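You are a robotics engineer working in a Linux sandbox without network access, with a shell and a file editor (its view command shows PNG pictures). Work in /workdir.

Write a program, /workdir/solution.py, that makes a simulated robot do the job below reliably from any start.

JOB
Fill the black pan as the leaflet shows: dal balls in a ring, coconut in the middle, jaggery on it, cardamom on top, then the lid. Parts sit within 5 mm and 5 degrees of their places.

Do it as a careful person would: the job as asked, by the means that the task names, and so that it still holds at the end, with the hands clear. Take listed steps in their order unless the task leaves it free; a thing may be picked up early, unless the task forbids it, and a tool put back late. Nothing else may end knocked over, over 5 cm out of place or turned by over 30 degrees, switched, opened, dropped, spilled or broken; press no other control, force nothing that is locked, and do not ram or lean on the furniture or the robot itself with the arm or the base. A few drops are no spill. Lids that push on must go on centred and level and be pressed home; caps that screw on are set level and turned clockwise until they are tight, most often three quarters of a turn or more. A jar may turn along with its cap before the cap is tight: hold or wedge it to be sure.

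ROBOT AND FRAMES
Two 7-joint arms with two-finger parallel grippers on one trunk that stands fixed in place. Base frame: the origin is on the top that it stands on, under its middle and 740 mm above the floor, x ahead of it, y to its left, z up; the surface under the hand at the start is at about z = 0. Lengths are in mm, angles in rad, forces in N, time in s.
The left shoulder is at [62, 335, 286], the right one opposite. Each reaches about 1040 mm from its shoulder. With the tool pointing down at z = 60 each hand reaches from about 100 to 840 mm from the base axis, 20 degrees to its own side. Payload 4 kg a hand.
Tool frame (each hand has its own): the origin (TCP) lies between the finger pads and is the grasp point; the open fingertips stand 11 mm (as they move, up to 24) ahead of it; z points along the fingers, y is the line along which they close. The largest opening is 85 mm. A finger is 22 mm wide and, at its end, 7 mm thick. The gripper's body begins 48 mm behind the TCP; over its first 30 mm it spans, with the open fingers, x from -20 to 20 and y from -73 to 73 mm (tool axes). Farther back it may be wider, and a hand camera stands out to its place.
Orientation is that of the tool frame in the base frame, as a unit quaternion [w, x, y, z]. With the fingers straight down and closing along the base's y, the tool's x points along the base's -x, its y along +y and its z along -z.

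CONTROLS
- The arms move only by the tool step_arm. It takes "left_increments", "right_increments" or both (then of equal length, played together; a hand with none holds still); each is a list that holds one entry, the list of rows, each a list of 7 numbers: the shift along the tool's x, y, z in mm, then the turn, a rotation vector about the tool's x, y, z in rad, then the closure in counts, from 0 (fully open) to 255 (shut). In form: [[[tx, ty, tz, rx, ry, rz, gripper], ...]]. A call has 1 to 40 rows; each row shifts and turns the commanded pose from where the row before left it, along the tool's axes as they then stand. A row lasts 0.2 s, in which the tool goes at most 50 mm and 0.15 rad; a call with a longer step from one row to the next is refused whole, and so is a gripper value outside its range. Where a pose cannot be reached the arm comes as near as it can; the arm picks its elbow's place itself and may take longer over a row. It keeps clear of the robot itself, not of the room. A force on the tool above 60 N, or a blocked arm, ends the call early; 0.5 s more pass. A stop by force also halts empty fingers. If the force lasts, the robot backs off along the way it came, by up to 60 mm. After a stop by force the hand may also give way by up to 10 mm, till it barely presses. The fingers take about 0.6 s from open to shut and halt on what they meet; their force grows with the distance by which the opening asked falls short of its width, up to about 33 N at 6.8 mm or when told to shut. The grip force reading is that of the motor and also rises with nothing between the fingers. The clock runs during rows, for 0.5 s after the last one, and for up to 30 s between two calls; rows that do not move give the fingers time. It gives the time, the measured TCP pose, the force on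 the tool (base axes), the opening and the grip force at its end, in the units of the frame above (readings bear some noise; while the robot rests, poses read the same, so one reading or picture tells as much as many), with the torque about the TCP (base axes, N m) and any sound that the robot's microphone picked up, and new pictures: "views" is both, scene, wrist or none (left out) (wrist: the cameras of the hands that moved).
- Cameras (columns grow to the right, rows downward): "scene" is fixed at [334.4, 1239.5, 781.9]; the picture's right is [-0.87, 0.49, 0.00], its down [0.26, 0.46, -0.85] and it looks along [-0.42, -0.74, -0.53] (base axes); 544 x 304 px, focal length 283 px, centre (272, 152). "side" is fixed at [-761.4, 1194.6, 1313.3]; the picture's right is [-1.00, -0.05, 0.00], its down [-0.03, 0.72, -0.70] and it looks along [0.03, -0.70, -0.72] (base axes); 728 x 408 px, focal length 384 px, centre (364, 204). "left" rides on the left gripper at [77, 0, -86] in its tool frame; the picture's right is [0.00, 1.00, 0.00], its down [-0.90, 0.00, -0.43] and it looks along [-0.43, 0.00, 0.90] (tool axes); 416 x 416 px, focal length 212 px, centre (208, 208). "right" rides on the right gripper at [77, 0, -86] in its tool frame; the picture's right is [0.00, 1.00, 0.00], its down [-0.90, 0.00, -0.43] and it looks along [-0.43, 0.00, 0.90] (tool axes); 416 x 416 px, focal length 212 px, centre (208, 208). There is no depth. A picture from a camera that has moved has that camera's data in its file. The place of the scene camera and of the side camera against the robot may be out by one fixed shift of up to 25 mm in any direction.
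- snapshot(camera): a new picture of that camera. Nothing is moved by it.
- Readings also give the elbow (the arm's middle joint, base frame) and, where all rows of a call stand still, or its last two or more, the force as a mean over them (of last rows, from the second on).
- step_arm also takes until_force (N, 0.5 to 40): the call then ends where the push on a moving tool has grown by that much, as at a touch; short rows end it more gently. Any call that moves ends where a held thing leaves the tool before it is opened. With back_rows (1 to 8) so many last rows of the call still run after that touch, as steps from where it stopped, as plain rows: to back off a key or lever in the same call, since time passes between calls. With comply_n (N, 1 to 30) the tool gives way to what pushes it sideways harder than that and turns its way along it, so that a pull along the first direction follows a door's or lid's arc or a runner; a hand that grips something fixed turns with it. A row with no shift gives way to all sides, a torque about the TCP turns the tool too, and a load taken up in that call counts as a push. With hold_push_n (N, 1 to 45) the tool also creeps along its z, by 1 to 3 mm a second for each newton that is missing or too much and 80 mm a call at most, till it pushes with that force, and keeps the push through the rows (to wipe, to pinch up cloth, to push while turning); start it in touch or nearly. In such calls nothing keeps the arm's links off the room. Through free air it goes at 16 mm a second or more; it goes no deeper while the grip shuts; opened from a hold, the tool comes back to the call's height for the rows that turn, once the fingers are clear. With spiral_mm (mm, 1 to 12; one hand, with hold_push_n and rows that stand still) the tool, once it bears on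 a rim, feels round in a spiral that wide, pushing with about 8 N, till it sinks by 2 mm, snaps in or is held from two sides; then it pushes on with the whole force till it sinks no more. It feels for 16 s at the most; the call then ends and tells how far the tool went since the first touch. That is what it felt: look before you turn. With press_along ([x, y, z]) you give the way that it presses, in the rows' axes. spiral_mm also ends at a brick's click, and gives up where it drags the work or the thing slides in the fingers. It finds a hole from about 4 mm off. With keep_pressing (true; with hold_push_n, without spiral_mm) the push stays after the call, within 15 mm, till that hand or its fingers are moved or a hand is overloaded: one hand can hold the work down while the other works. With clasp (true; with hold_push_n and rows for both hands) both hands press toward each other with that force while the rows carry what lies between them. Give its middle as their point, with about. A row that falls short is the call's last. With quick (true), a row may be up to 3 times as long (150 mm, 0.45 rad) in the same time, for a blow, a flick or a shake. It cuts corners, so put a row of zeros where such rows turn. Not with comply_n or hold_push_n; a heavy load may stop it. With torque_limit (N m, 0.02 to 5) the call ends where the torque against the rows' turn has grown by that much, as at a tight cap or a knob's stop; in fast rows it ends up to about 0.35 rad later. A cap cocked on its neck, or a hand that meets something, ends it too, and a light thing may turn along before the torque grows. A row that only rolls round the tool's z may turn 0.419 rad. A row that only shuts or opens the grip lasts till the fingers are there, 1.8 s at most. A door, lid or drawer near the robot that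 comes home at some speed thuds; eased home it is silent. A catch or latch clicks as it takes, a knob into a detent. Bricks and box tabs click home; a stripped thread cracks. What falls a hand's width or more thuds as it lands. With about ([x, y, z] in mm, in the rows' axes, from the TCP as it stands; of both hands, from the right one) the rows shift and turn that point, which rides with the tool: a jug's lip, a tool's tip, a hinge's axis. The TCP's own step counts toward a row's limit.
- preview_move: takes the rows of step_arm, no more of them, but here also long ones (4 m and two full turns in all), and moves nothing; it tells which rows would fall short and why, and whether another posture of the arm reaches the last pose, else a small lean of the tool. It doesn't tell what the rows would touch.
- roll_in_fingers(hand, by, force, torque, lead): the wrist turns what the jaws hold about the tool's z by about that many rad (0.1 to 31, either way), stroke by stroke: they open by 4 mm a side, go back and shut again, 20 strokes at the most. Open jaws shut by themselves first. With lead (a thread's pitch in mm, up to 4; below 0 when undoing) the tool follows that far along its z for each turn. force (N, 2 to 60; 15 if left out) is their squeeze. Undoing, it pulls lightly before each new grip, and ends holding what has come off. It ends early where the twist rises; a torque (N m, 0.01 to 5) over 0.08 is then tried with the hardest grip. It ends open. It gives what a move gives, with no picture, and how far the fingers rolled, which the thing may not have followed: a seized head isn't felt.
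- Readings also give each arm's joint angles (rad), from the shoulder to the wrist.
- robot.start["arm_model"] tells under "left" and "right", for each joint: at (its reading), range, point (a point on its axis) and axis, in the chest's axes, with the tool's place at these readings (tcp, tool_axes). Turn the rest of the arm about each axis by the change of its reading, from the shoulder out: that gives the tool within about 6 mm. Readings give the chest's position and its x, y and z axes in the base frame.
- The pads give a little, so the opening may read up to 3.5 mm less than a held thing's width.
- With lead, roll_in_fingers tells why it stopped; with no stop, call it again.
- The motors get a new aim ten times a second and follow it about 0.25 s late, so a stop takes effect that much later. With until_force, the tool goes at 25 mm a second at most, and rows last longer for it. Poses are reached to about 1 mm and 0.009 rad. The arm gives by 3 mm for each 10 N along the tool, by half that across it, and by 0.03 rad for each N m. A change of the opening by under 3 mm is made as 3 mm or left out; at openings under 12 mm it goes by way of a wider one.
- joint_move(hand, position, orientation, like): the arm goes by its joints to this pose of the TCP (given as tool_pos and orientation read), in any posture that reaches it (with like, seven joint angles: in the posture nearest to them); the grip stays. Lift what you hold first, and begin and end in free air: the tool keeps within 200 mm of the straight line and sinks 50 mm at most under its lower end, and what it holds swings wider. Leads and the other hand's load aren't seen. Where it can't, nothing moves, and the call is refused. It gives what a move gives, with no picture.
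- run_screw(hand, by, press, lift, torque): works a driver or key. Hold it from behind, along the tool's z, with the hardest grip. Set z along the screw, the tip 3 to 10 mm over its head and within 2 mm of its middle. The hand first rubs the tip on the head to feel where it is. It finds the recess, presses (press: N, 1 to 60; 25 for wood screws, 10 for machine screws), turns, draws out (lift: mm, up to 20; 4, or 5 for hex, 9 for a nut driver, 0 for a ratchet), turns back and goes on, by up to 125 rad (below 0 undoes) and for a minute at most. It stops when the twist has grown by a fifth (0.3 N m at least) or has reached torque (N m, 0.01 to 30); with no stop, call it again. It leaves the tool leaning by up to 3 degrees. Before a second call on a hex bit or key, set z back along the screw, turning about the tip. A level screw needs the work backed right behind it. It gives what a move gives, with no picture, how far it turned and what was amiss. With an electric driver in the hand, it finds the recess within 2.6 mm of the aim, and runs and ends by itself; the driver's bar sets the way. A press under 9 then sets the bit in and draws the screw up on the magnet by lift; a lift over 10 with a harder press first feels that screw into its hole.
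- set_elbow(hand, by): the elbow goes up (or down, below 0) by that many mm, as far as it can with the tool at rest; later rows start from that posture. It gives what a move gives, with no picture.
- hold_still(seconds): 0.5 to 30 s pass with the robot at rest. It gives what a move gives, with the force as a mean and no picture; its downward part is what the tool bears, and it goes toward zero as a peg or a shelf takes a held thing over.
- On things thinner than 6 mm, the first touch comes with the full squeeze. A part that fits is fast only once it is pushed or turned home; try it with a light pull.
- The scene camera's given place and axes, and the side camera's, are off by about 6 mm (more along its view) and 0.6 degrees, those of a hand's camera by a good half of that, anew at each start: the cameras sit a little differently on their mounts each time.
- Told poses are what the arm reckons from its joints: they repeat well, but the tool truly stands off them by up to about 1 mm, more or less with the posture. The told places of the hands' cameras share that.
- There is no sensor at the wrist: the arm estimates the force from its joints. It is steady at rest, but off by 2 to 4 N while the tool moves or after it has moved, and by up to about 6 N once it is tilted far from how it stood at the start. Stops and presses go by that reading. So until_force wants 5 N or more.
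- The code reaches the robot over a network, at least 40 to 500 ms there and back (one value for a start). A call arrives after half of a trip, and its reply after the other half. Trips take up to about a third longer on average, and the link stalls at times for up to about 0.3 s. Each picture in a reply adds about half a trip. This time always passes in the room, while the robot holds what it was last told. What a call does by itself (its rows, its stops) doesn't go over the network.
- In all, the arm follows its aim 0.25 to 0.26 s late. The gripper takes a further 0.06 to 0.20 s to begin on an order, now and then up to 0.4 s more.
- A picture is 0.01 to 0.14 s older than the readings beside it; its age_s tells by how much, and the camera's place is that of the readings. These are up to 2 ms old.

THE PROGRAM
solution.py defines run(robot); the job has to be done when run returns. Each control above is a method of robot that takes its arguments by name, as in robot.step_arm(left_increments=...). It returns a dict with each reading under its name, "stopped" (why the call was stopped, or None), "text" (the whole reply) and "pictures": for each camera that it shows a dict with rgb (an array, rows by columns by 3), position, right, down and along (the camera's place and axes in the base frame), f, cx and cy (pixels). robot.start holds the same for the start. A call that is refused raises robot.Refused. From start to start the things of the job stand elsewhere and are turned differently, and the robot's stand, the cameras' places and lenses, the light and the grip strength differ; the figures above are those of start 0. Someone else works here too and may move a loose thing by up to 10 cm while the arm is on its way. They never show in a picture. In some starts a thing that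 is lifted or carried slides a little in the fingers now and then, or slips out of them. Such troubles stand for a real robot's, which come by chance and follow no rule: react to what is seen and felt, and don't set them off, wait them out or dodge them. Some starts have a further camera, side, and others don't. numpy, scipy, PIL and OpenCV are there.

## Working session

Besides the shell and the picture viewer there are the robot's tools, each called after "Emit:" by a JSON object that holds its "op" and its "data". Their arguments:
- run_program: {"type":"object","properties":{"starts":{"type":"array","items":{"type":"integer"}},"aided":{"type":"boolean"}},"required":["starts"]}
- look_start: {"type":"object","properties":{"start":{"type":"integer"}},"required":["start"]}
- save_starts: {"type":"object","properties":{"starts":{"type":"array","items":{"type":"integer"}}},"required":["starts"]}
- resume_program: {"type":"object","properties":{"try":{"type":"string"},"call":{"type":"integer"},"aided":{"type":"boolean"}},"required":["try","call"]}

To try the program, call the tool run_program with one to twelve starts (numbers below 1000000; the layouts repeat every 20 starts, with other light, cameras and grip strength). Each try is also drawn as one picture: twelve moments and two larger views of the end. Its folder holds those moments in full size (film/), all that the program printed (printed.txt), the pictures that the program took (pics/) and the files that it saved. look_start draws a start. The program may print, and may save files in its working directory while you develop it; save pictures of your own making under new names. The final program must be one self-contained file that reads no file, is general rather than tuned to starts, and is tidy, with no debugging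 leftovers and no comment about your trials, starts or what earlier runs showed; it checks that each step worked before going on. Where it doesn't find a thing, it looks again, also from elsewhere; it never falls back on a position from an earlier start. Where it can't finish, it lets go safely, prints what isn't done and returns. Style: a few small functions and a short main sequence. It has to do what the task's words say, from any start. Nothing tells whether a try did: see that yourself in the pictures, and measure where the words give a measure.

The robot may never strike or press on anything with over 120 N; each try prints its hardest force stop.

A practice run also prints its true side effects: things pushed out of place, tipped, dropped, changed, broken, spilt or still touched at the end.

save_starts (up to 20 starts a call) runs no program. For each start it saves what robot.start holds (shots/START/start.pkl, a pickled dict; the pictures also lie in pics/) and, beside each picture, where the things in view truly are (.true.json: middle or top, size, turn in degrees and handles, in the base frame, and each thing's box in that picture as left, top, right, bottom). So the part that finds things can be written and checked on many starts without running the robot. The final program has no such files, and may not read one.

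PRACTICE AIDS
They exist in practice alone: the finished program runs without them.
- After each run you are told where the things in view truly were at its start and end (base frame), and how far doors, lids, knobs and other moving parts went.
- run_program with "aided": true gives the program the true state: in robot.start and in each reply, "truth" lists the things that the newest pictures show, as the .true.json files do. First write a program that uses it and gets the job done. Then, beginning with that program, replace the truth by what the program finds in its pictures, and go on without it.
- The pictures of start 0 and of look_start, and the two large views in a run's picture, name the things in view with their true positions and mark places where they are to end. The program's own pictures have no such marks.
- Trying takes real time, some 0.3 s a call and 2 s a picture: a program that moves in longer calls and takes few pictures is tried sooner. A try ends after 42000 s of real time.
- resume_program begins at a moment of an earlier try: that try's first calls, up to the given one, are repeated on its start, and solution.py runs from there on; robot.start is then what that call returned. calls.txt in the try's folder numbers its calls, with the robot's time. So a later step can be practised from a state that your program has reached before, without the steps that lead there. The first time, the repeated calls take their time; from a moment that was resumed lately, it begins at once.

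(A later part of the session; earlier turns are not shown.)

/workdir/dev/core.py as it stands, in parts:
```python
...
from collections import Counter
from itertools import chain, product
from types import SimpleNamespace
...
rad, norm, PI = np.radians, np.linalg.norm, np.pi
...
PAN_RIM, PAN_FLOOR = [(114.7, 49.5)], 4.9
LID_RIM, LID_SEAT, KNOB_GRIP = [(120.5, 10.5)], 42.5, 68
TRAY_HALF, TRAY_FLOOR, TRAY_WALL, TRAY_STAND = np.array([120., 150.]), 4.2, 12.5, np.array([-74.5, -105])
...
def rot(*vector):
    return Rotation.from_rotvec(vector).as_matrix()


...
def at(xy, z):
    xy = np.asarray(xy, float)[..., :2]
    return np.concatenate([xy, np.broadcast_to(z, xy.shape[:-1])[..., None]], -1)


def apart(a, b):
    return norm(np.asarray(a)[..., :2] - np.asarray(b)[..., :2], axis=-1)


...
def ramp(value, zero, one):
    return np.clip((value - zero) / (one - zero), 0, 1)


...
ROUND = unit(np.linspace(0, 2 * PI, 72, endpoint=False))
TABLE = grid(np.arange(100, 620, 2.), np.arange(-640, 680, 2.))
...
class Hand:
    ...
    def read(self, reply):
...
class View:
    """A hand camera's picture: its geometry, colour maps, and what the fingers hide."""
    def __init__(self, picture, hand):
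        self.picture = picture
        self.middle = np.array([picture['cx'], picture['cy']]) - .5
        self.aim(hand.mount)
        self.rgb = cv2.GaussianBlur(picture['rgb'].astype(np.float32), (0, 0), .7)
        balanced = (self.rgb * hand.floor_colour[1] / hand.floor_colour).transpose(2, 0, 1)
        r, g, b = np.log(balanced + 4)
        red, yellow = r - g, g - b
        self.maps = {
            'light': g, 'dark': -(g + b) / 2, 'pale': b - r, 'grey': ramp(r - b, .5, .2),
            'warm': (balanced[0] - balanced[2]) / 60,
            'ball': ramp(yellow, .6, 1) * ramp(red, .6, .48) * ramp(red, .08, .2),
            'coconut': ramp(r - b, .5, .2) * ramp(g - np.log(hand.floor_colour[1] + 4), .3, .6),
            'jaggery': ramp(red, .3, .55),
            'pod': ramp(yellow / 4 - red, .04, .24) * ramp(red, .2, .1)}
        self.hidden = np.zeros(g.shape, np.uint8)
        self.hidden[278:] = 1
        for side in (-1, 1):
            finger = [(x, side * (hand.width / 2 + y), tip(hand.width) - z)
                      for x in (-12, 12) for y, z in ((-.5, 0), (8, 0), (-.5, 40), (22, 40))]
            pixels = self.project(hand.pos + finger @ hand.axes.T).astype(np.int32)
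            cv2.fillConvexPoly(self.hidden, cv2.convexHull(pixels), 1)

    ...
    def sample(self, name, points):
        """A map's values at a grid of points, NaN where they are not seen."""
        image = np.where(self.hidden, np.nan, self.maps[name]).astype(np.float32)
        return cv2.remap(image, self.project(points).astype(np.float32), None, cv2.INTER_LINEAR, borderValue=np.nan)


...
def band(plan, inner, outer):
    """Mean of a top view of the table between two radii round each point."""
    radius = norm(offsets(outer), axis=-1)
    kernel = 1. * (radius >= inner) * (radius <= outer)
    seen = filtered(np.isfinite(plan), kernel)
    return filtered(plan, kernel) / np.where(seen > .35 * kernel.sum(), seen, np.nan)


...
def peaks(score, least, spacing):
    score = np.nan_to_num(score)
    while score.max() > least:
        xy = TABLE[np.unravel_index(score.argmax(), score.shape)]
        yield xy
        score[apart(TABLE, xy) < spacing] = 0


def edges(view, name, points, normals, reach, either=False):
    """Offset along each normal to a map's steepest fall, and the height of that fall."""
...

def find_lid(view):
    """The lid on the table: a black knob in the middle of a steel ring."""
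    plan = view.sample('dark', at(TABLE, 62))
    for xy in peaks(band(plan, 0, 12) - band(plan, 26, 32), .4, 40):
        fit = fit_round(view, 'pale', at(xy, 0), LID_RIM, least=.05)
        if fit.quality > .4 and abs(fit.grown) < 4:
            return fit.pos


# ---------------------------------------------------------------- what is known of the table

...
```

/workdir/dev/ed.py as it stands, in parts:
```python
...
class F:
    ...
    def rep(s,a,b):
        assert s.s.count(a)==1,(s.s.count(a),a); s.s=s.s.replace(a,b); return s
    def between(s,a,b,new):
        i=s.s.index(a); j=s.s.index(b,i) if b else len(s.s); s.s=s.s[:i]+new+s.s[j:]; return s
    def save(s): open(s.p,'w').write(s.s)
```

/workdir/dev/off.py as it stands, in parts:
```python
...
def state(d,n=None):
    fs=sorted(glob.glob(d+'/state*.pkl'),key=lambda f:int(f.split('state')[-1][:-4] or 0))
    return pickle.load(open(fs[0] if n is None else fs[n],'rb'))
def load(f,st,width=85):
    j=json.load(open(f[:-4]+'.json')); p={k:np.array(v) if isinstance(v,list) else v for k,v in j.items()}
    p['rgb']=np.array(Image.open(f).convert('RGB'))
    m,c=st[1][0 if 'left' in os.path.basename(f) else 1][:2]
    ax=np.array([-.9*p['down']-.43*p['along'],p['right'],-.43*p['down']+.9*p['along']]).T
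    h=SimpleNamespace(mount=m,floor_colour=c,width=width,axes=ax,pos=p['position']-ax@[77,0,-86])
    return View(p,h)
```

Emit:
{"op": "resume_program", "data": {"try": "038_start15", "call": 315, "aided": true}}

```text
start 15: the program ran to its end; ended at 825 s after 125 calls; force stops 0; side effects: none; picture: runs/039_start15/film.png
truly, at the start (base frame, mm): black puran pan middle [404.0, 90.0, 25.0], turned -91.0 degrees; dal ball middle [283.0, -160.0, 21.0], turned 90.0 degrees; dal ball middle [283.0, -235.0, 21.0], turned 140.0 degrees; dal ball middle [358.0, -160.0, 21.0], turned -170.0 degrees; dal ball middle [358.0, -235.0, 21.0], turned -120.0 degrees; dal ball middle [433.0, -160.0, 21.0], turned -70.0 degrees; dal ball middle [433.0, -235.0, 21.0], turned -20.0 degrees; coconut cake middle [423.0, -335.0, 14.0], turned 90.0 degrees; jaggery block middle [336.0, -312.0, 15.0], turned 90.0 degrees; large cardamom middle [341.0, -385.0, 8.0], turned 83.0 degrees; glass lid middle [364.0, 346.0, 34.0], turned -91.0 degrees; ingredient tray middle [358.0, -260.0, 9.0], turned -90.0 degrees; puran leaflet middle [641.0, -79.0, 133.0], turned -91.0 degrees; orange t-shirt middle [378.0, -568.0, 36.0], its own corners (two of the hem, then the upper outer ends) [[373.0, -489.0, 5.0], [381.0, -561.0, 5.0], [279.0, -617.0, 5.0], [454.0, -513.0, 5.0]], the middle of its top edge [355.0, -652.0, 9.0], 21% lying open; washing basket middle [368.0, -565.0, 40.0], turned -180.0 degrees
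truly, at the end (base frame, mm): black puran pan middle [402.0, 90.0, 25.0], turned -91.0 degrees; dal ball middle [427.0, 89.0, 22.0], turned 112.0 degrees; dal ball middle [307.0, 23.0, 22.0], turned -158.0 degrees; dal ball middle [370.0, 125.0, 22.0], turned 146.0 degrees; dal ball middle [368.0, -10.0, 22.0], turned -152.0 degrees; dal ball middle [308.0, 91.0, 22.0], turned -95.0 degrees; dal ball middle [426.0, 20.0, 22.0], turned -21.0 degrees; coconut cake middle [365.0, 56.0, 15.0], turned 149.0 degrees; jaggery block middle [367.0, 55.0, 36.0], turned 138.0 degrees; large cardamom middle [369.0, 55.0, 51.0], turned -92.0 degrees; glass lid middle [366.0, 67.0, 79.0], turned -105.0 degrees; orange t-shirt middle [378.0, -568.0, 36.0], its own corners (two of the hem, then the upper outer ends) [[373.0, -489.0, 5.0], [381.0, -561.0, 5.0], [279.0, -617.0, 5.0], [454.0, -513.0, 5.0]], the middle of its top edge [355.0, -652.0, 9.0], 21% lying open; washing basket middle [368.0, -565.0, 40.0], turned -180.0 degrees; puran leaflet middle [641.0, -79.0, 133.0], turned -91.0 degrees; ingredient tray middle [358.0, -260.0, 9.0], turned -90.0 degrees
grip 35.5 [364.7 347.2  69.1]
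215 [365.2 269.7] [{'name': 'glass lid', 'centre': [364.0, 268.0, 59.0], 'size': [242.0, 242.0, 67.0], 'yaw': -90.0, 'tilt': 14, 'foot_top_z': [-3.0, 120.0]}] [('black', [404.0, 90.0, 25.0], 0), ('jagge', [367.0, 55.0, 36.0], 0), ('large', [370.0, 55.0, 51.0], 0)]
grip 35.2 [364.4 276.2  91.5]
170 [366.  224.7] [{'name': 'glass lid', 'centre': [353.0, 213.0, 62.0], 'size': [242.0, 242.0, 67.0], 'yaw': -94.0, 'tilt': 16, 'foot_top_z': [-8.0, 133.0]}] [('black', [404.0, 90.0, 25.0], 0), ('jagge', [367.0, 55.0, 36.0], 0), ('large', [370.0, 55.0, 51.0], 0)]
grip 35.5 [352.9 221.4  94.9]
125 [366.9 179.8] [{'name': 'glass lid', 'centre': [335.0, 181.0, 65.0], 'size': [242.0, 242.0, 67.0], 'yaw': -103.0, 'tilt': 18, 'foot_top_z': [-16.0, 146.0]}] [('black', [404.0, 90.0, 25.0], 0), ('jagge', [368.0, 55.0, 36.0], 0), ('large', [370.0, 55.0, 51.0], 0)]
grip 35.2 [332.9 190.7  98.6]
85 [367.6 139.8] [{'name': 'glass lid', 'centre': [342.0, 149.0, 70.0], 'size': [242.0, 242.0, 67.0], 'yaw': -104.0, 'tilt': 20, 'foot_top_z': [-18.0, 157.0]}] [('black', [404.0, 90.0, 25.0], 0), ('jagge', [368.0, 55.0, 36.0], 0), ('large', [370.0, 55.0, 51.0], 0)]
grip 35.2 [338.9 161.  103.5]
50 [368.2 104.8] [{'name': 'glass lid', 'centre': [369.0, 87.0, 82.0], 'size': [242.0, 242.0, 67.0], 'yaw': -105.0, 'tilt': 5, 'foot_top_z': [35.0, 129.0]}] [('black', [404.0, 90.0, 25.0], 0), ('jagge', [368.0, 55.0, 36.0], 0), ('large', [370.0, 55.0, 51.0], 0)]
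grip 35.2 [369.5  89.8 116.8]
22 [368.7  76.8] [{'name': 'glass lid', 'centre': [366.0, 68.0, 79.0], 'size': [242.0, 242.0, 67.0], 'yaw': -106.0, 'tilt': 6, 'foot_top_z': [30.0, 128.0]}] [('black', [404.0, 90.0, 25.0], 0), ('jagge', [367.0, 55.0, 36.0], 0), ('large', [370.0, 55.0, 51.0], 0)]
grip 35.2 [367.   70.6 114.3]
10 [368.9  64.8] [{'name': 'glass lid', 'centre': [366.0, 67.0, 79.0], 'size': [242.0, 242.0, 67.0], 'yaw': -105.0, 'tilt': 5, 'foot_top_z': [32.0, 126.0]}] [('black', [402.0, 90.0, 25.0], 0), ('jagge', [367.0, 55.0, 36.0], 0), ('large', [369.0, 55.0, 51.0], 0)]
```

```bash
cd /workdir && python3 - <<'EOF'
import pickle, numpy as np, sys
from PIL import Image
rec,mount,fc,table=pickle.load(open('runs/039_start15/drops.pkl','rb'))
im=Image.new('RGB',(312*4,290*2))
for i,k in enumerate([(0,0),(1,1),(2,2),(3,0),(4,1),(5,2),(6,0),(3,1)]):
    im.paste(Image.fromarray(rec[k[0]][2][k[1]][0]['rgb'][:290,52:364].astype(np.uint8)),(312*(i%4),290*(i//4)))
im.save('/tmp/lid2.png'); print(table.pan)
EOF
```

```text
[369.13177062  54.77779372]
```

View /tmp/lid2.png

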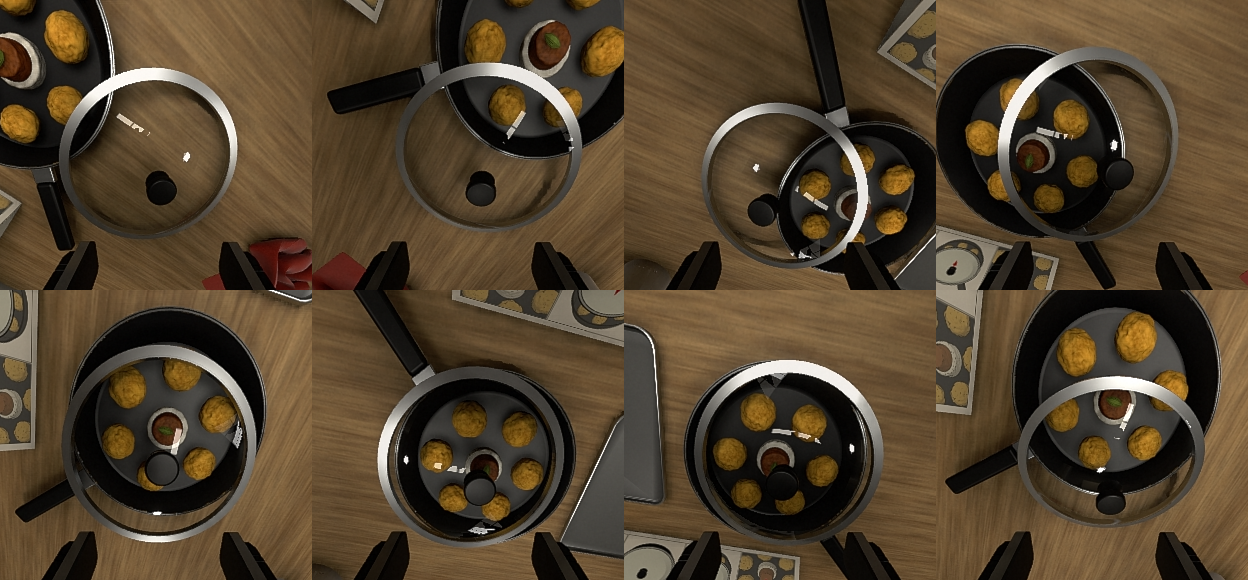

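```bash
cd /workdir && cat dev/off.py; cat dev/ed.py; cat runs/038_start15/pics/370_left.json | head -c 600
```

```text
import sys,glob,json,pickle,os,numpy as np
from PIL import Image
exec(open('/workdir/dev/core.py').read()+open('/workdir/dev/podpart.py').read()+open('/workdir/dev/lidpart.py').read())
np.set_printoptions(precision=1,suppress=True,linewidth=200)
def state(d,n=None):
    fs=sorted(glob.glob(d+'/state*.pkl'),key=lambda f:int(f.split('state')[-1][:-4] or 0))
    return pickle.load(open(fs[0] if n is None else fs[n],'rb'))
def load(f,st,width=85):
    j=json.load(open(f[:-4]+'.json')); p={k:np.array(v) if isinstance(v,list) else v for k,v in j.items()}
    p['rgb']=np.array(Image.open(f).convert('RGB'))
    m,c=st[1][0 if 'left' in os.path.basename(f) else 1][:2]
    ax=np.array([-.9*p['down']-.43*p['along'],p['right'],-.43*p['down']+.9*p['along']]).T
    h=SimpleNamespace(mount=m,floor_colour=c,width=width,axes=ax,pos=p['position']-ax@[77,0,-86])
    return View(p,h)
import sys
class F:
    def __init__(s,p): s.p='/workdir/dev/'+p; s.s=open(s.p).read()
    def rep(s,a,b):
        assert s.s.count(a)==1,(s.s.count(a),a); s.s=s.s.replace(a,b); return s
    def between(s,a,b,new):
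        i=s.s.index(a); j=s.s.index(b,i) if b else len(s.s); s.s=s.s[:i]+new+s.s[j:]; return s
    def save(s): open(s.p,'w').write(s.s)
{"position": [339.5, 305.6, 285.5], "right": [-0.7992, 0.601, -0.0051], "down": [0.54, 0.7217, 0.4333], "along": [0.2641, 0.3434, -0.9013], "f": 212.0, "cx": 208.0, "cy": 208.0, "age_s": 0.139}
```

```bash
cd /workdir && cat > /tmp/e.py <<'EOF'
import sys; sys.path.insert(0,'/workdir/dev')
from ed import F
f=F('core.py')
f.rep("LID_RIM, LID_SEAT, KNOB_GRIP = [(120.5, 10.5)], 42.5, 68","LID_RADIUS, LID_LYING, LID_SEATED, KNOB_GRIP = 120.5, 10.5, 53, 57.5  # the lid's place is the middle of its steel ring")
f.rep("'pale': b - r, ","")
f.rep("""            'jaggery': ramp(red, .3, .55),
""","""            'steel': ramp(r - b, .6, .15) * ramp(g - np.log(hand.floor_colour[1] + 4), -.9, -.2),
            'jaggery': ramp(red, .3, .55),
""")
f.between("def find_lid(view):","# ---------------------------------------------------------------- what is known",'''def fit_lid(views, pos, tilt=(0, 0), reaches=(18, 10, 5, 4)):
    """Fit the middle and the tilt of the lid to the outer edge of its steel ring."""
    start = pose = np.r_[pos, tilt, LID_RADIUS]

    def misfit(x):
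        normal = rot(*x[3:5], 0)[:, 2]
        gaps = [norm(eye + rays * ((x[:3] - eye) @ normal / (rays @ normal))[:, None] - x[:3], axis=1) - x[5] for eye, rays in seen]
        return np.concatenate(gaps + [(x - start)[2:] / [8, .08, .08, .4]])
    for reach in reaches:
        ring, seen = pose[:3] + at(ROUND * pose[5], 0) @ rot(*pose[3:5], 0).T, []
        for view in views:
            offset, strength = edges(view, 'steel', ring, ROUND, reach)
            seen.append((view.pos, (ring + at(ROUND * offset[:, None], 0) - view.pos)[strength > .2]))
        pose = least_squares(misfit, pose, loss='cauchy', f_scale=reach / 5, x_scale=[1, 1, 1, .01, .01, 1]).x
    band_width = [view.sample('steel', pose[:3] + at(ROUND * (LID_RADIUS - 6), 0)[None] @ rot(*pose[3:5], 0).T) for view in views]
    quality = min((abs(misfit(pose)[:-4]) < 1.5).sum() / 72 / len(views), np.nan_to_num(band_width).mean())
    return SimpleNamespace(pos=pose[:3], tilt=pose[3:5], quality=quality, grown=pose[5] - LID_RADIUS, fill=np.nan_to_num(band_width).mean())


def find_lid(views):
    """The lid, whether it lies on the table, leans on the pan or covers it."""
    fits = []
    for z in (LID_LYING, 32, LID_SEATED):
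        plans = [view.sample('steel', at(TABLE, z)) for view in views]
        score = sum(band(plan, 108, 119) - band(plan, 124, 132) / 2 - band(plan, 94, 102) / 2 for plan in plans) / len(views)
        fits += [fit_lid(views, at(xy, z)) for xy in islice(peaks(score, .12, 25), 2)]
    return max((fit for fit in fits if fit.quality > .1), key=lambda fit: fit.quality, default=None)


''')
f.rep("import chain, product","import chain, islice, product")
f.save()
EOF
cp dev/core.py dev/core_038.py; cp dev/lidpart.py dev/lidpart_038.py; python3 /tmp/e.py && cat > dev/t_lid.py <<'EOF'
exec(open('/workdir/dev/off.py').read())
import time
rec,mount,fc,table=pickle.load(open('/workdir/runs/039_start15/drops.pkl','rb'))
def mk(p,hid):
    p={k:np.array(v) if isinstance(v,list) else v for k,v in p.items()}
    ax=np.array([-.9*p['down']-.43*p['along'],p['right'],-.43*p['down']+.9*p['along']]).T
    return View(p,SimpleNamespace(mount=mount,floor_colour=fc,width=70,axes=ax,pos=p['position']-ax@[77,0,-86]))
for d,xy,vs,t in rec:
    V=[mk(*v) for v in vs]
    o=[]
    for pair in ((0,1),(1,2),(0,2)):
        t0=time.time(); f=find_lid([V[i] for i in pair])
        if f is None: o.append('None'); continue
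        c=f.pos+rot(*f.tilt,0)[:,2]*23.5
        o.append('%s t%.0f q%.2f g%.1f f%.2f'%(c-t[0]['centre'],np.degrees(norm(f.tilt))-t[0]['tilt'],f.quality,f.grown,f.fill))
    print(d,' | '.join(o),'%.1fs'%(time.time()-t0))
EOF
python3 dev/t_lid.py
```

```text
215 [ 0.3 -1.4  0.6] t-1 q0.95 g-0.1 f0.99 | [-0.9 -0.5  1. ] t-1 q0.92 g0.3 f1.00 | [ 0.7 -0.8  1. ] t-1 q0.90 g0.1 f0.99 0.6s
170 [ 0.3 -0.8  0.6] t-1 q0.88 g0.1 f1.00 | [-0.4  0.2  1.8] t-0 q0.81 g0.0 f0.98 | [ 0.4 -0.3  1.7] t-0 q0.83 g0.1 f0.97 0.6s
125 [ 0.2 -1.4 -0.7] t-1 q0.88 g0.7 f0.98 | [-0.4 -0.8 -0.1] t-0 q0.82 g0.7 f0.96 | [-0.  -1.2  0.2] t-0 q0.87 g0.5 f0.98 0.8s
85 [ 0.5 -0.1 -1.5] t0 q0.84 g0.5 f0.97 | [ 0.5  0.2 -1.1] t0 q0.77 g0.5 f0.95 | [ 0.5 -0.4 -0.9] t0 q0.89 g0.5 f0.97 0.7s
50 [-1.  -1.8  1.9] t1 q0.93 g-0.4 f1.00 | [-0.7 -0.3  1.3] t0 q0.93 g0.2 f1.00 | [-0.3  0.1  1.9] t-0 q0.94 g-0.2 f1.00 0.7s
22 [-1.4 -1.1  2.1] t-0 q0.90 g-0.6 f1.00 | [-0.6  0.6  1.8] t-1 q0.92 g-0.1 f1.00 | [-0.5  0.5  1.4] t-1 q0.90 g-0.1 f1.00 0.8s
10 [-0.3 -1.6  1.8] t1 q0.88 g-0.1 f1.00 | [-0.2 -0.3  1.4] t0 q0.88 g0.4 f0.99 | [ 0.1 -0.   2. ] t-0 q0.85 g-0.0 f0.99 0.8s
```

```bash
cd /workdir && cat > dev/t_lid2.py <<'EOF'
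exec(open('/workdir/dev/off.py').read())
for d in sorted(glob.glob('/workdir/runs/03[458]_*')):
    st=state(d,-1); pan=st[0].pan
    pics=sorted(glob.glob(d+'/pics/*_*t.png'))
    last=max(i for i,p in enumerate(pics) if 'right' in p)
    L=[p for p in pics[last:] if 'left' in p]
    first=[p for p in pics if 'left' in os.path.basename(p)][1:6]
    o=[]
    V=[load(p,st,70) for p in L[:2]]
    S=lambda f: 'None' if f is None else '%s t%.0f q%.2f g%.1f'%(f.pos-at(pan,0),np.degrees(norm(f.tilt)),f.quality,f.grown)
    f=find_lid(V); o.append(S(f))
    o.append('close '+S(fit_lid(V[1:],f.pos,f.tilt,(9,5,4))))
    o.append('end '+S(find_lid([load(L[-1],st,70)])))
    B=[load(p,st,85) for p in first]
    fs=[find_lid([B[i],B[i+1]]) for i in (1,2,3)]
    o.append('bare '+' '.join('%.2f@%d'%(f.quality,apart(f.pos,pan)) if f else '-' for f in fs))
    print(d[-11:],' | '.join(o))
EOF
python3 dev/t_lid2.py
```

```text
/034_start1 [-10.4 289.7   9.8] t2 q0.83 g0.2 | close [-10.5 290.1   9.9] t1 q0.67 g-0.0 | end [-2.4 -1.4 53.2] t2 q0.92 g-0.0 | bare 0.31@46 0.31@29 0.23@23
034_start17 [  6.2 287.6   8.1] t2 q0.83 g1.3 | close [  5.2 287.1   9.8] t2 q0.67 g0.0 | end [-3.3 -2.9 53. ] t3 q0.88 g-0.0 | bare 0.33@39 0.25@24 0.18@17
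/034_start3 [ -1.4 290.3   9. ] t2 q0.79 g0.4 | close [ -1.  290.1   9.1] t2 q0.68 g-0.0 | end [-3.1 -1.7 53.1] t3 q0.92 g-0.0 | bare 0.53@1 0.26@38 0.22@27
/034_start7 [-15.3 287.9  10.3] t1 q0.80 g0.0 | close [-14.  287.3  10. ] t2 q0.67 g-0.0 | end [-1.9 -0.8 52.9] t2 q0.90 g0.0 | bare 0.27@46 0.27@25 0.18@16
035_start14 [ 78.3 263.6   7.5] t1 q0.77 g1.9 | close [ 78.1 261.9  10.6] t2 q0.65 g0.0 | end [-2.7 -1.6 53.5] t3 q0.88 g-0.0 | bare 0.17@17 0.20@18 0.28@33
035_start17 [  8.7 288.9   5.9] t2 q0.83 g2.5 | close [  6.3 286.6   9.3] t2 q0.67 g0.0 | end [-5.4 -1.3 51.9] t3 q0.92 g-0.0 | bare 0.33@40 0.26@23 0.27@2
035_start19 [-11.  286.8  10.1] t2 q0.81 g0.0 | close [-11.  286.9   9.9] t2 q0.67 g-0.0 | end [-1.8 -0.7 53.3] t2 q0.92 g-0.0 | bare 0.12@33 0.33@26 0.20@40
/035_start7 [-15.  288.4   9.9] t1 q0.81 g0.1 | close [-13.7 287.7   9.5] t2 q0.65 g-0.0 | end [-2.5 -1.8 52.7] t2 q0.90 g-0.0 | bare 0.32@46 0.22@24 0.13@56
/038_start0 [-10.8 290.    9.8] t2 q0.80 g0.2 | close [-10.4 289.8   9.7] t2 q0.67 g-0.0 | end [-2.8 -1.5 53.3] t3 q0.94 g-0.0 | bare 0.35@41 0.25@26 0.19@25
038_start11 [  3.2 288.9   9.3] t1 q0.83 g0.2 | close [  4.1 288.6   9.4] t1 q0.69 g-0.0 | end [-1.5 -1.5 52.5] t1 q0.86 g-0.0 | bare 0.31@39 0.22@26 -
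038_start12 [ 31.6 234.2  10. ] t2 q0.66 g0.3 | close [ 33.  231.    9.9] t1 q0.56 g-0.0 | end [ 32.6 232.6  10. ] t0 q0.25 g-0.0 | bare - 0.30@3 0.45@3
038_start15 [ -4.6 290.   10.4] t1 q0.83 g0.1 | close [ -4.4 290.   10.5] t1 q0.67 g-0.0 | end [-2.1 -0.9 53.6] t2 q0.86 g-0.0 | bare 0.15@45 0.22@38 0.12@48
/038_start5 [ -6.  289.8   7.6] t1 q0.74 g1.5 | close [ -6.1 288.9   9.9] t1 q0.65 g0.0 | end [-1.9 -1.  53.3] t2 q0.93 g0.0 | bare 0.31@46 0.23@37 -
/038_start6 [ -9.3 289.1   8.1] t2 q0.83 g1.0 | close [ -9.7 289.2   9.4] t2 q0.68 g-0.0 | end [-2.9 -2.3 53.3] t4 q0.94 g-0.0 | bare 0.51@0 0.24@25 0.35@1
/038_start8 [ -3.3 290.4  10.1] t1 q0.82 g0.2 | close [ -2.2 289.3  10. ] t2 q0.65 g-0.0 | end [-5.5 -0.9 53. ] t3 q0.81 g-0.0 | bare 0.29@47 0.22@25 0.22@45
/038_start9 [ 13.6 290.7   8.8] t1 q0.83 g0.9 | close [ 13.6 290.2  10.2] t1 q0.67 g0.0 | end [-1.7 -2.7 53.2] t2 q0.85 g-0.0 | bare 0.33@38 0.29@28 -
```

```bash
cd /workdir && for d in runs/03[458]_*; do n=$(grep -c "carry_lid" $d/trace.txt); if [ $n -gt 1 ] && [ $d != runs/038_start12 ]; then echo $d; sed -n '/locate_lid/,$p' $d/trace.txt | grep -v elbow | cut -c1-110; fi; done
```

```text
runs/035_start14
592  locate_lid (L T) -> [362.5 320.1   0. ]
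597   grip 0 35.20 26.50 [364.3 320.3  67.6] 44 j3 0.09
601   pan_under_lid (T) -> [285.3  57.1]
603   STOP 4 (left hand): the force on the tool changed by as much as was asked; 
604   STOP 2 (left hand): the force on the tool changed by as much as was asked; 
604   short L [286.3  56.7 109.5] [ 0.2  0.5 10.3] {'until_force': 6}
605   grip 70 70.40 0.10 [286.8  56.8 120.3] 44 j3 -0.05
606  carry_lid (L T [362.5 320.1   0. ]) -> None
609   pan_under_lid (T) -> [284.4  56. ]
609  lid_on_pan (L T) -> <pos=[277.9  64.6  42.5] grown=2.52 quality=0.53>
615   grip 0 35.60 26.30 [281.3  64.  110.4] 19 j3 -0.00
618   pan_under_lid (T) -> [285.5  58. ]
620   STOP 4 (left hand): the force on the tool changed by as much as was asked; 
621   STOP 2 (left hand): the force on the tool changed by as much as was asked; 
622   STOP 1 (left hand): the force on the tool changed by as much as was asked; 
622   short L [294.1  53.4 109.5] [ 0.1 -0.3  3.7] {'until_force': 6}
623   grip 70 69.60 0.10 [294.2  53.1 113.3] 19 j3 0.00
624  carry_lid (L T [277.9  64.6  42.5]) -> None
627   pan_under_lid (T) -> [287.6  56. ]
627  lid_on_pan (L T) -> <pos=[289.6  55.3  42.5] grown=-0.32 quality=0.65>
633   grip 0 35.60 27.20 [289.5  55.2 109.8] 19 j3 0.01
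636   pan_under_lid (T) -> [289.5  56.2]
639   grip 70 69.60 0.10 [287.1  55.4 109.9] 20 j3 0.02
640  carry_lid (L T [289.6  55.3  42.5]) -> None
643   pan_under_lid (T) -> [287.3  56.1]
643  lid_on_pan (L T) -> <pos=[286.5  55.9  42.5] grown=-0.36 quality=0.67>
SCORE balls 1.2 0.6 0.3 1.0 1.8 1.0 z22 t0 | coc 0.9 z15 t0 | jag 1.7 z36 t0 | car 0.7 z51 t0 y0 | lid 1.7 z76
runs/038_start8
329  locate_lid (L T) -> [371.  375.2   0. ]
334   grip 0 35.60 43.90 [372.1 375.4  67.8] 55 j3 -0.12
338   pan_under_lid (T) -> [373.6  84.6]
340   STOP 4 (left hand): the force on the tool changed by as much as was asked; 
341   STOP 2 (left hand): the force on the tool changed by as much as was asked; 
341   short L [376.9  83.8 109.5] [ 0.4 -0.2  5.7] {'until_force': 6}
342   grip 70 69.60 0.10 [377.3  83.7 115.2] 55 j3 -0.26
343  carry_lid (L T [371.  375.2   0. ]) -> None
346   pan_under_lid (T) -> [371.8  85. ]
346  lid_on_pan (L T) -> <pos=[375.4  83.9  42.5] grown=-0.54 quality=0.67>
352   grip 0 35.60 43.80 [375.7  83.5 110.7] 32 j3 0.01
355   pan_under_lid (T) -> [373.5  84.9]
357   STOP 4 (left hand): the force on the tool changed by as much as was asked; 
359   grip 70 69.60 0.00 [372.9  83.7 109.4] 32 j3 -0.01
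360  carry_lid (L T [375.4  83.9  42.5]) -> None
363   pan_under_lid (T) -> [371.8  85.2]
363  lid_on_pan (L T) -> <pos=[372.3  84.1  42.5] grown=-0.54 quality=0.66>
SCORE balls 1.8 1.4 1.9 1.9 1.4 2.3 z22 t0 | coc 1.8 z15 t0 | jag 1.5 z36 t0 | car 1.3 z51 t0 y1 | lid 1.5 z76
```

```bash
cd /workdir && cat > /tmp/e.py <<'EOF'
import sys; sys.path.insert(0,'/workdir/dev')
from ed import F
f=F('core.py')
f.between("def fit_lid(views","# ---------------------------------------------------------------- what is known",'''def fit_lid(views, pos, tilt=(0, 0), reaches=(9, 5, 4), tilt_slack=.08):
    """Fit the middle and the tilt of the lid to the outer edge of its steel ring; a slight tilt counts as none."""
    start = pose = np.r_[pos, tilt, LID_RADIUS]

    def ring(radius):
        return pose[:3] + at(ROUND * radius, 0) @ rot(*pose[3:5], 0).T

    def misfit(x):
        normal = rot(*x[3:5], 0)[:, 2]
        points = [eye + rays * ((x[:3] - eye) @ normal / (rays @ normal))[:, None] for eye, rays in seen]
        return np.r_[norm(np.concatenate(points) - x[:3], axis=1) - x[5], (x - start)[2:] / [8, tilt_slack, tilt_slack, .4]]
    for reach in reaches:
        seen = []
        for view in views:
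            offset, strength = edges(view, 'steel', ring(pose[5]), ROUND, reach)
            seen.append((view.pos, (ring(pose[5]) + at(ROUND * offset[:, None], 0) - view.pos)[strength > .2]))
        pose = least_squares(misfit, pose, loss='cauchy', f_scale=reach / 5, x_scale=[1, 1, 1, .01, .01, 1],
                             bounds=np.r_[np.full(3, np.inf), 6 * tilt_slack, 6 * tilt_slack, np.inf] * [[-1], [1]]).x
    if norm(pose[3:5]) < rad(4.5) and tilt_slack > 1e-4:
        return fit_lid(views, pose[:3], reaches=reaches[-1:], tilt_slack=1e-4)
    steel = np.array([view.sample('steel', np.array([ring(110), ring(116)])) for view in views])
    quality = (abs(misfit(pose)[:-4]) < 1.5).sum() / len(ROUND) / len(views) * ((steel > .5).sum() > 4 * (steel < .5).sum())
    return SimpleNamespace(pos=pose[:3], tilt=pose[3:5].round(2), quality=quality)


def find_lid(views):
    """The lid, whether it lies on the table, leans on the pan or covers it."""
    fits = []
    for z in (LID_LYING, 32, LID_SEATED):
        plans = [view.sample('steel', at(TABLE, z)) for view in views]
        score = sum(band(plan, 108, 119) - band(plan, 124, 132) / 2 - band(plan, 94, 102) / 2 for plan in plans) / len(views)
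        fits += [fit_lid(views, at(xy, z), reaches=(18, 10, 5, 4)) for xy in islice(peaks(score, .12, 25), 2)]
    return max((fit for fit in fits if fit.quality > .4), key=lambda fit: fit.quality, default=None)


''')
f.save()
EOF
python3 /tmp/e.py; sed -i "s/ q%.2f g%.1f f%.2f'%(\(.*\),f.grown,f.fill))/ q%.2f'%(\1))/" dev/t_lid.py; sed -i "s/ q%.2f g%.1f'%(\(.*\),f.grown)/ q%.2f'%(\1)/; s/^    o.append('end '/    o.append('held '+S(fit_lid([load(L[2],st,35)],at(pan,88))))\n&/" dev/t_lid2.py; python3 dev/t_lid.py; python3 dev/t_lid2.py; grep -h SCORE runs/03[458]_*/trace.txt | sed 's/.*lid//' | tr '\n' ';'
```

```text
215 [ 0.2 -1.4  0.6] t-1 q0.95 | [-0.8 -0.6  1.1] t-1 q0.92 | [ 0.7 -0.9  1. ] t-1 q0.90 0.6s
170 [ 0.3 -0.9  0.6] t-1 q0.88 | [-0.4  0.3  1.8] t0 q0.81 | [ 0.5 -0.3  1.6] t0 q0.83 0.5s
125 [ 0.2 -1.4 -0.7] t-1 q0.88 | [-0.5 -0.8 -0.1] t0 q0.81 | [-0.1 -1.1  0.1] t-0 q0.87 0.8s
85 [ 0.5 -0.1 -1.5] t0 q0.84 | [ 0.5  0.2 -1.1] t0 q0.77 | [ 0.4 -0.3 -1. ] t0 q0.89 0.6s
50 [-0.9 -1.7  1.9] t1 q0.93 | [-0.8 -0.3  1.3] t0 q0.93 | [-0.4  0.2  1.9] t-0 q0.94 0.7s
22 [-1.5 -1.1  2.1] t-0 q0.90 | [-0.5  0.5  1.7] t-1 q0.92 | [-0.5  0.6  1.2] t-1 q0.90 0.7s
10 [-0.3 -1.6  1.8] t1 q0.88 | [-0.3 -0.3  1.4] t0 q0.88 | [0.2 0.  2. ] t-0 q0.85 0.7s
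/034_start1 [-10.9 291.4   8.9] t0 q0.83 | close [-11.  291.2  10. ] t0 q0.67 | held [-2.2  1.3 86.5] t0 q0.58 | end [-0.3 -0.6 52.7] t0 q0.92 | bare - - -
 1.0 z76 t0 y0; 1.2 z76 t0 y0; 1.7 z76 t0 y0; 1.7 z76 t0 y2; 1.7 z76 t0 y0; 1.2 z76 t0 y0; 2.8 z76 t0 y0; 0.7 z76 t0 y0; 1.4 z76 t0 y0; 0.8 z76 t0 y0; 236.6 z34 t0 y0; 0.9 z76 t0 y2; 0.7 z76 t0 y1; 2.8 z76 t0 y0; 1.5 z76 t0 y-2; 2.6 z76 t0 y0;Traceback (most recent call last):
  File "/workdir/dev/t_lid2.py", line 12, in <module>
    o.append('close '+S(fit_lid(V[1:],f.pos,f.tilt,(9,5,4))))
                                      ^^^^^
AttributeError: 'NoneType' object has no attribute 'pos'
```

```bash
cd /workdir && cat > dev/t_lid3.py <<'EOF'
exec(open('/workdir/dev/off.py').read().replace("exec(open('/workdir/dev/core.py').read()","exec(open('/workdir/dev/core.py').read().replace('* ((steel > .5).sum() > 4 * (steel < .5).sum())','').replace('round(2), quality','round(2), fill=np.nanmean(steel,(0,2)), quality').replace('fit.quality > .4), key','fit.quality > .2), key')"))
for d in sorted(glob.glob('/workdir/runs/03[458]_*')):
    st=state(d,-1); pan=st[0].pan
    pics=sorted(glob.glob(d+'/pics/*_*t.png'))
    last=max(i for i,p in enumerate(pics) if 'right' in p)
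    L=[p for p in pics[last:] if 'left' in p]
    first=[p for p in pics if 'left' in os.path.basename(p)][1:6]
    o=[]
    V=[load(p,st,70) for p in L[:2]]
    S=lambda f: '-' if f is None else 'q%d f%d,%d'%(f.quality*100,*(f.fill*100))
    f=find_lid(V); o.append(S(f))
    o.append('close '+S(fit_lid(V[1:],f.pos,f.tilt,(9,5,4))))
    o.append('held '+S(fit_lid([load(L[2],st,35)],at(pan,88))))
    e=find_lid([load(L[-1],st,70)]); o.append('end '+S(e)+' %s %s'%(e.pos-at(pan,0),e.tilt))
    B=[load(p,st,85) for p in first]
    o.append('bare '+' '.join(S(find_lid([B[i],B[i+1]])) for i in (1,3)))
    print(d[-6:],' | '.join(o))
EOF
python3 dev/t_lid3.py 2>&1 | grep -v Warn
```

```text
start1 q83 f81,100 | close q66 f87,100 | held q58 f95,100 | end q91 f98,100 [-0.3 -0.6 52.7] [ 0. -0.] | bare q65 f0,52 q68 f1,48
tart17 q75 f37,99 | close q66 f80,99 | held q48 f87,100 | end q87 f98,99 [-0.6 -1.5 52.8] [ 0. -0.] | bare q62 f1,83 q64 f4,58
start3 q84 f74,100 | close q68 f86,100 | held q47 f96,100 | end q87 f93,99 [-0.4 -0.4 52.9] [ 0. -0.] | bare q55 f0,87 q57 f0,38
start7 q82 f78,99 | close q66 f79,99 | held q55 f90,100 | end q90 f93,100 [ 0.  -0.2 52.4] [ 0. -0.] | bare q59 f0,24 q68 f0,8
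tart14 q77 f71,97 | close q65 f87,98 | held q36 f52,87 | end q83 f99,100 [-0.2 -0.8 53. ] [ 0. -0.] | bare q23 f21,23 q47 f0,38
tart17 q65 f13,98 | close q66 f81,99 | held q51 f90,100 | end q91 f98,99 [-3.  -0.1 51.5] [ 0. -0.] | bare q63 f1,75 q65 f3,86
tart19 q83 f76,99 | close q66 f78,99 | held q61 f95,100 | end q88 f97,100 [ 0.3  0.2 52.8] [ 0. -0.] | bare q59 f0,12 q62 f0,42
start7 q81 f78,99 | close q63 f83,100 | held q55 f91,100 | end q90 f92,100 [-0.5 -1.4 52.1] [ 0. -0.] | bare q56 f0,17 q62 f0,11
start0 q83 f78,99 | close q66 f85,100 | held q50 f92,100 | end q91 f95,99 [-0.3 -0.9 52.7] [ 0. -0.] | bare q61 f0,51 q61 f0,40
tart11 q83 f71,98 | close q69 f70,99 | held q54 f90,98 | end q87 f92,100 [-0.3 -0.7 52.2] [ 0. -0.] | bare q64 f0,32 q64 f0,8
tart12 q64 f53,89 | close q58 f60,81 | held q15 f12,15 | end q66 f0,23 [-1.6  0.2 47. ] [ 0. -0.] | bare q33 f0,6 q43 f0,14
tart15 q83 f74,99 | close q66 f82,100 | held q52 f93,100 | end q86 f95,100 [-0.1 -0.3 53.2] [ 0. -0.] | bare q65 f0,51 q66 f0,5
start5 q74 f44,92 | close q65 f79,98 | held q58 f91,100 | end q91 f82,97 [-0.3 -0.6 53. ] [ 0. -0.] | bare q50 f0,2 q58 f0,11
start6 q77 f71,99 | close q68 f85,100 | held q59 f93,100 | end q80 f99,97 [ 0.1 -1.2 53.1] [ 0. -0.] | bare q65 f0,94 q66 f2,95
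start8 q82 f83,99 | close q65 f85,99 | held q41 f85,100 | end q80 f92,99 [-3.   0.1 52.7] [ 0. -0.] | bare q31 f52,51 q29 f17,27
start9 q83 f74,99 | close q66 f84,100 | held q51 f85,100 | end q83 f94,100 [ 0.3 -1.4 53. ] [ 0. -0.] | bare q58 f0,37 q61 f0,10
```

```bash
cd /workdir && cat > /tmp/e.py <<'EOF'
import sys; sys.path.insert(0,'/workdir/dev')
from ed import F
f=F('core.py')
f.between("    start = pose = np.r_[pos, tilt, LID_RADIUS]","def find_lid(views)",'''    start = pose = np.r_[pos, tilt]

    def ring(radius=LID_RADIUS):
        return pose[:3] + at(ROUND * radius, 0) @ rot(*pose[3:], 0).T

    def misfit(x):
        normal = rot(*x[3:], 0)[:, 2]
        points = [eye + rays * ((x[:3] - eye) @ normal / (rays @ normal))[:, None] for eye, rays in seen]
        return np.r_[norm(np.concatenate(points) - x[:3], axis=1) - LID_RADIUS, (x - start)[2:] / [8, tilt_slack, tilt_slack]]
    limits = np.r_[np.full(3, np.inf), 6 * tilt_slack, 6 * tilt_slack]
    for reach in reaches:
        seen = []
        for view in views:
            offset, strength = edges(view, 'steel', ring(), ROUND, reach)
            seen.append((view.pos, (ring() + at(ROUND * offset[:, None], 0) - view.pos)[strength > .2]))
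        pose = least_squares(misfit, pose, bounds=(-limits, limits), loss='cauchy', f_scale=reach / 5, x_scale='jac').x
    if norm(pose[3:]) < rad(4.5) and tilt_slack > 1e-4:
        return fit_lid(views, pose[:3], reaches=reaches[-1:], tilt_slack=1e-4)
    steel = np.array([view.sample('steel', ring(112)[None]) for view in views])
    quality = (abs(misfit(pose)[:-3]) < 1.5).sum() / len(ROUND) / len(views) * ((steel > .5).sum() > 2 * (steel < .5).sum())
    return SimpleNamespace(pos=pose[:3], tilt=pose[3:].round(2), quality=quality)


''')
f.save()
EOF
python3 /tmp/e.py; sed -i "s/> 4 \* (steel/> 2 * (steel/; s/fill=np.nanmean(steel,(0,2))/fill=np.array([np.nanmean(steel),pose[2]\/100])/" dev/t_lid3.py; python3 dev/t_lid.py; python3 dev/t_lid3.py 2>&1 | grep -v Warn
```

```text
215 [ 0.3 -1.4  0.2] t-1 q0.96 | [-0.6 -0.6  1.6] t-1 q0.92 | [ 0.7 -0.9  1.2] t-1 q0.90 0.7s
170 [ 0.3 -1.   0.8] t-1 q0.88 | [-0.4  0.3  1.8] t0 q0.81 | [ 0.5 -0.3  1.7] t0 q0.83 0.7s
125 [ 0.2 -1.8  0.5] t-1 q0.88 | [ 0.3 -1.   1.2] t-0 q0.83 | [ 0.3 -1.6  1.1] t-1 q0.85 0.6s
85 [ 0.5 -0.4 -0.3] t0 q0.85 | [ 0.8  0.1 -0.2] t0 q0.76 | [ 0.4 -0.7  0.1] t-0 q0.88 0.6s
50 [-0.7 -1.6  1.2] t1 q0.91 | [-0.6 -0.3  1.6] t0 q0.94 | [-0.4  0.   1.5] t-0 q0.94 0.8s
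22 [-1.  -0.2  0.9] t-1 q0.90 | [-0.5  0.5  1.5] t-1 q0.92 | [-0.5  0.5  1.3] t-1 q0.89 0.7s
10 [-0.2 -1.5  1.6] t1 q0.88 | [ 0.3 -0.4  2. ] t0 q0.90 | [0.2 0.  2. ] t-0 q0.85 0.7s
start1 q83 f99,10 | close q66 f99,9 | held q58 f100,86 | end q91 f100,52 [-0.3 -0.6 52.7] [ 0. -0.] | bare q64 f0,47 q68 f2,46
tart17 q81 f98,10 | close q66 f97,9 | held q48 f100,85 | end q87 f100,52 [-0.6 -1.5 52.8] [ 0. -0.] | bare q58 f1,45 q65 f4,46
start3 q84 f98,9 | close q68 f98,9 | held q47 f100,86 | end q87 f99,52 [-0.4 -0.4 52.9] [ 0. -0.] | bare q49 f0,46 q62 f0,45
start7 q81 f97,10 | close q66 f97,10 | held q55 f100,87 | end q90 f99,52 [ 0.  -0.2 52.3] [ 0. -0.] | bare q59 f0,45 q67 f0,45
tart14 q77 f93,10 | close q65 f98,10 | held q36 f75,78 | end q83 f100,53 [-0.2 -0.8 53. ] [ 0. -0.] | bare q23 f21,46 q48 f0,46
tart17 q72 f99,11 | close q66 f97,9 | held q51 f100,86 | end q91 f100,51 [-3.  -0.1 51.5] [ 0. -0.] | bare q61 f1,45 q65 f3,46
tart19 q84 f96,10 | close q66 f96,9 | held q61 f99,86 | end q88 f99,52 [ 0.3  0.2 52.7] [ 0. -0.] | bare q59 f0,46 q63 f0,46
start7 q80 f97,10 | close q63 f98,9 | held q55 f100,88 | end q90 f99,52 [-0.5 -1.4 52.1] [ 0. -0.] | bare q59 f0,45 q61 f0,45
start0 q83 f98,10 | close q66 f98,9 | held q50 f100,84 | end q91 f100,52 [-0.3 -0.9 52.7] [ 0. -0.] | bare q59 f0,46 q59 f0,45
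tart11 q82 f95,9 | close q69 f94,9 | held q54 f96,86 | end q87 f99,52 [-0.3 -0.7 52.2] [ 0. -0.] | bare q66 f0,45 q61 f0,46
tart12 q64 f86,10 | close q58 f82,9 | held q15 f12,80 | end q65 f0,46 [-1.5  0.1 46.9] [ 0. -0.] | bare q32 f0,46 q44 f0,47
tart15 q83 f98,10 | close q66 f98,10 | held q52 f99,85 | end q86 f100,53 [-0.1 -0.3 53.2] [ 0. -0.] | bare q65 f0,47 q64 f0,46
start5 q72 f92,10 | close q65 f96,9 | held q58 f100,87 | end q91 f98,52 [-0.3 -0.6 52.9] [ 0. -0.] | bare q50 f0,45 q58 f0,46
start6 q77 f99,10 | close q68 f97,9 | held q59 f100,86 | end q80 f100,53 [ 0.1 -1.2 53.1] [ 0. -0.] | bare q56 f0,46 q68 f2,45
start8 q82 f99,10 | close q65 f99,9 | held q41 f100,87 | end q80 f99,52 [-3.   0.1 52.6] [ 0. -0.] | bare q31 f49,33 q29 f16,11
start9 q83 f96,10 | close q66 f99,10 | held q51 f100,85 | end q83 f100,52 [ 0.3 -1.4 53. ] [ 0. -0.] | bare q56 f0,46 q61 f0,46
```

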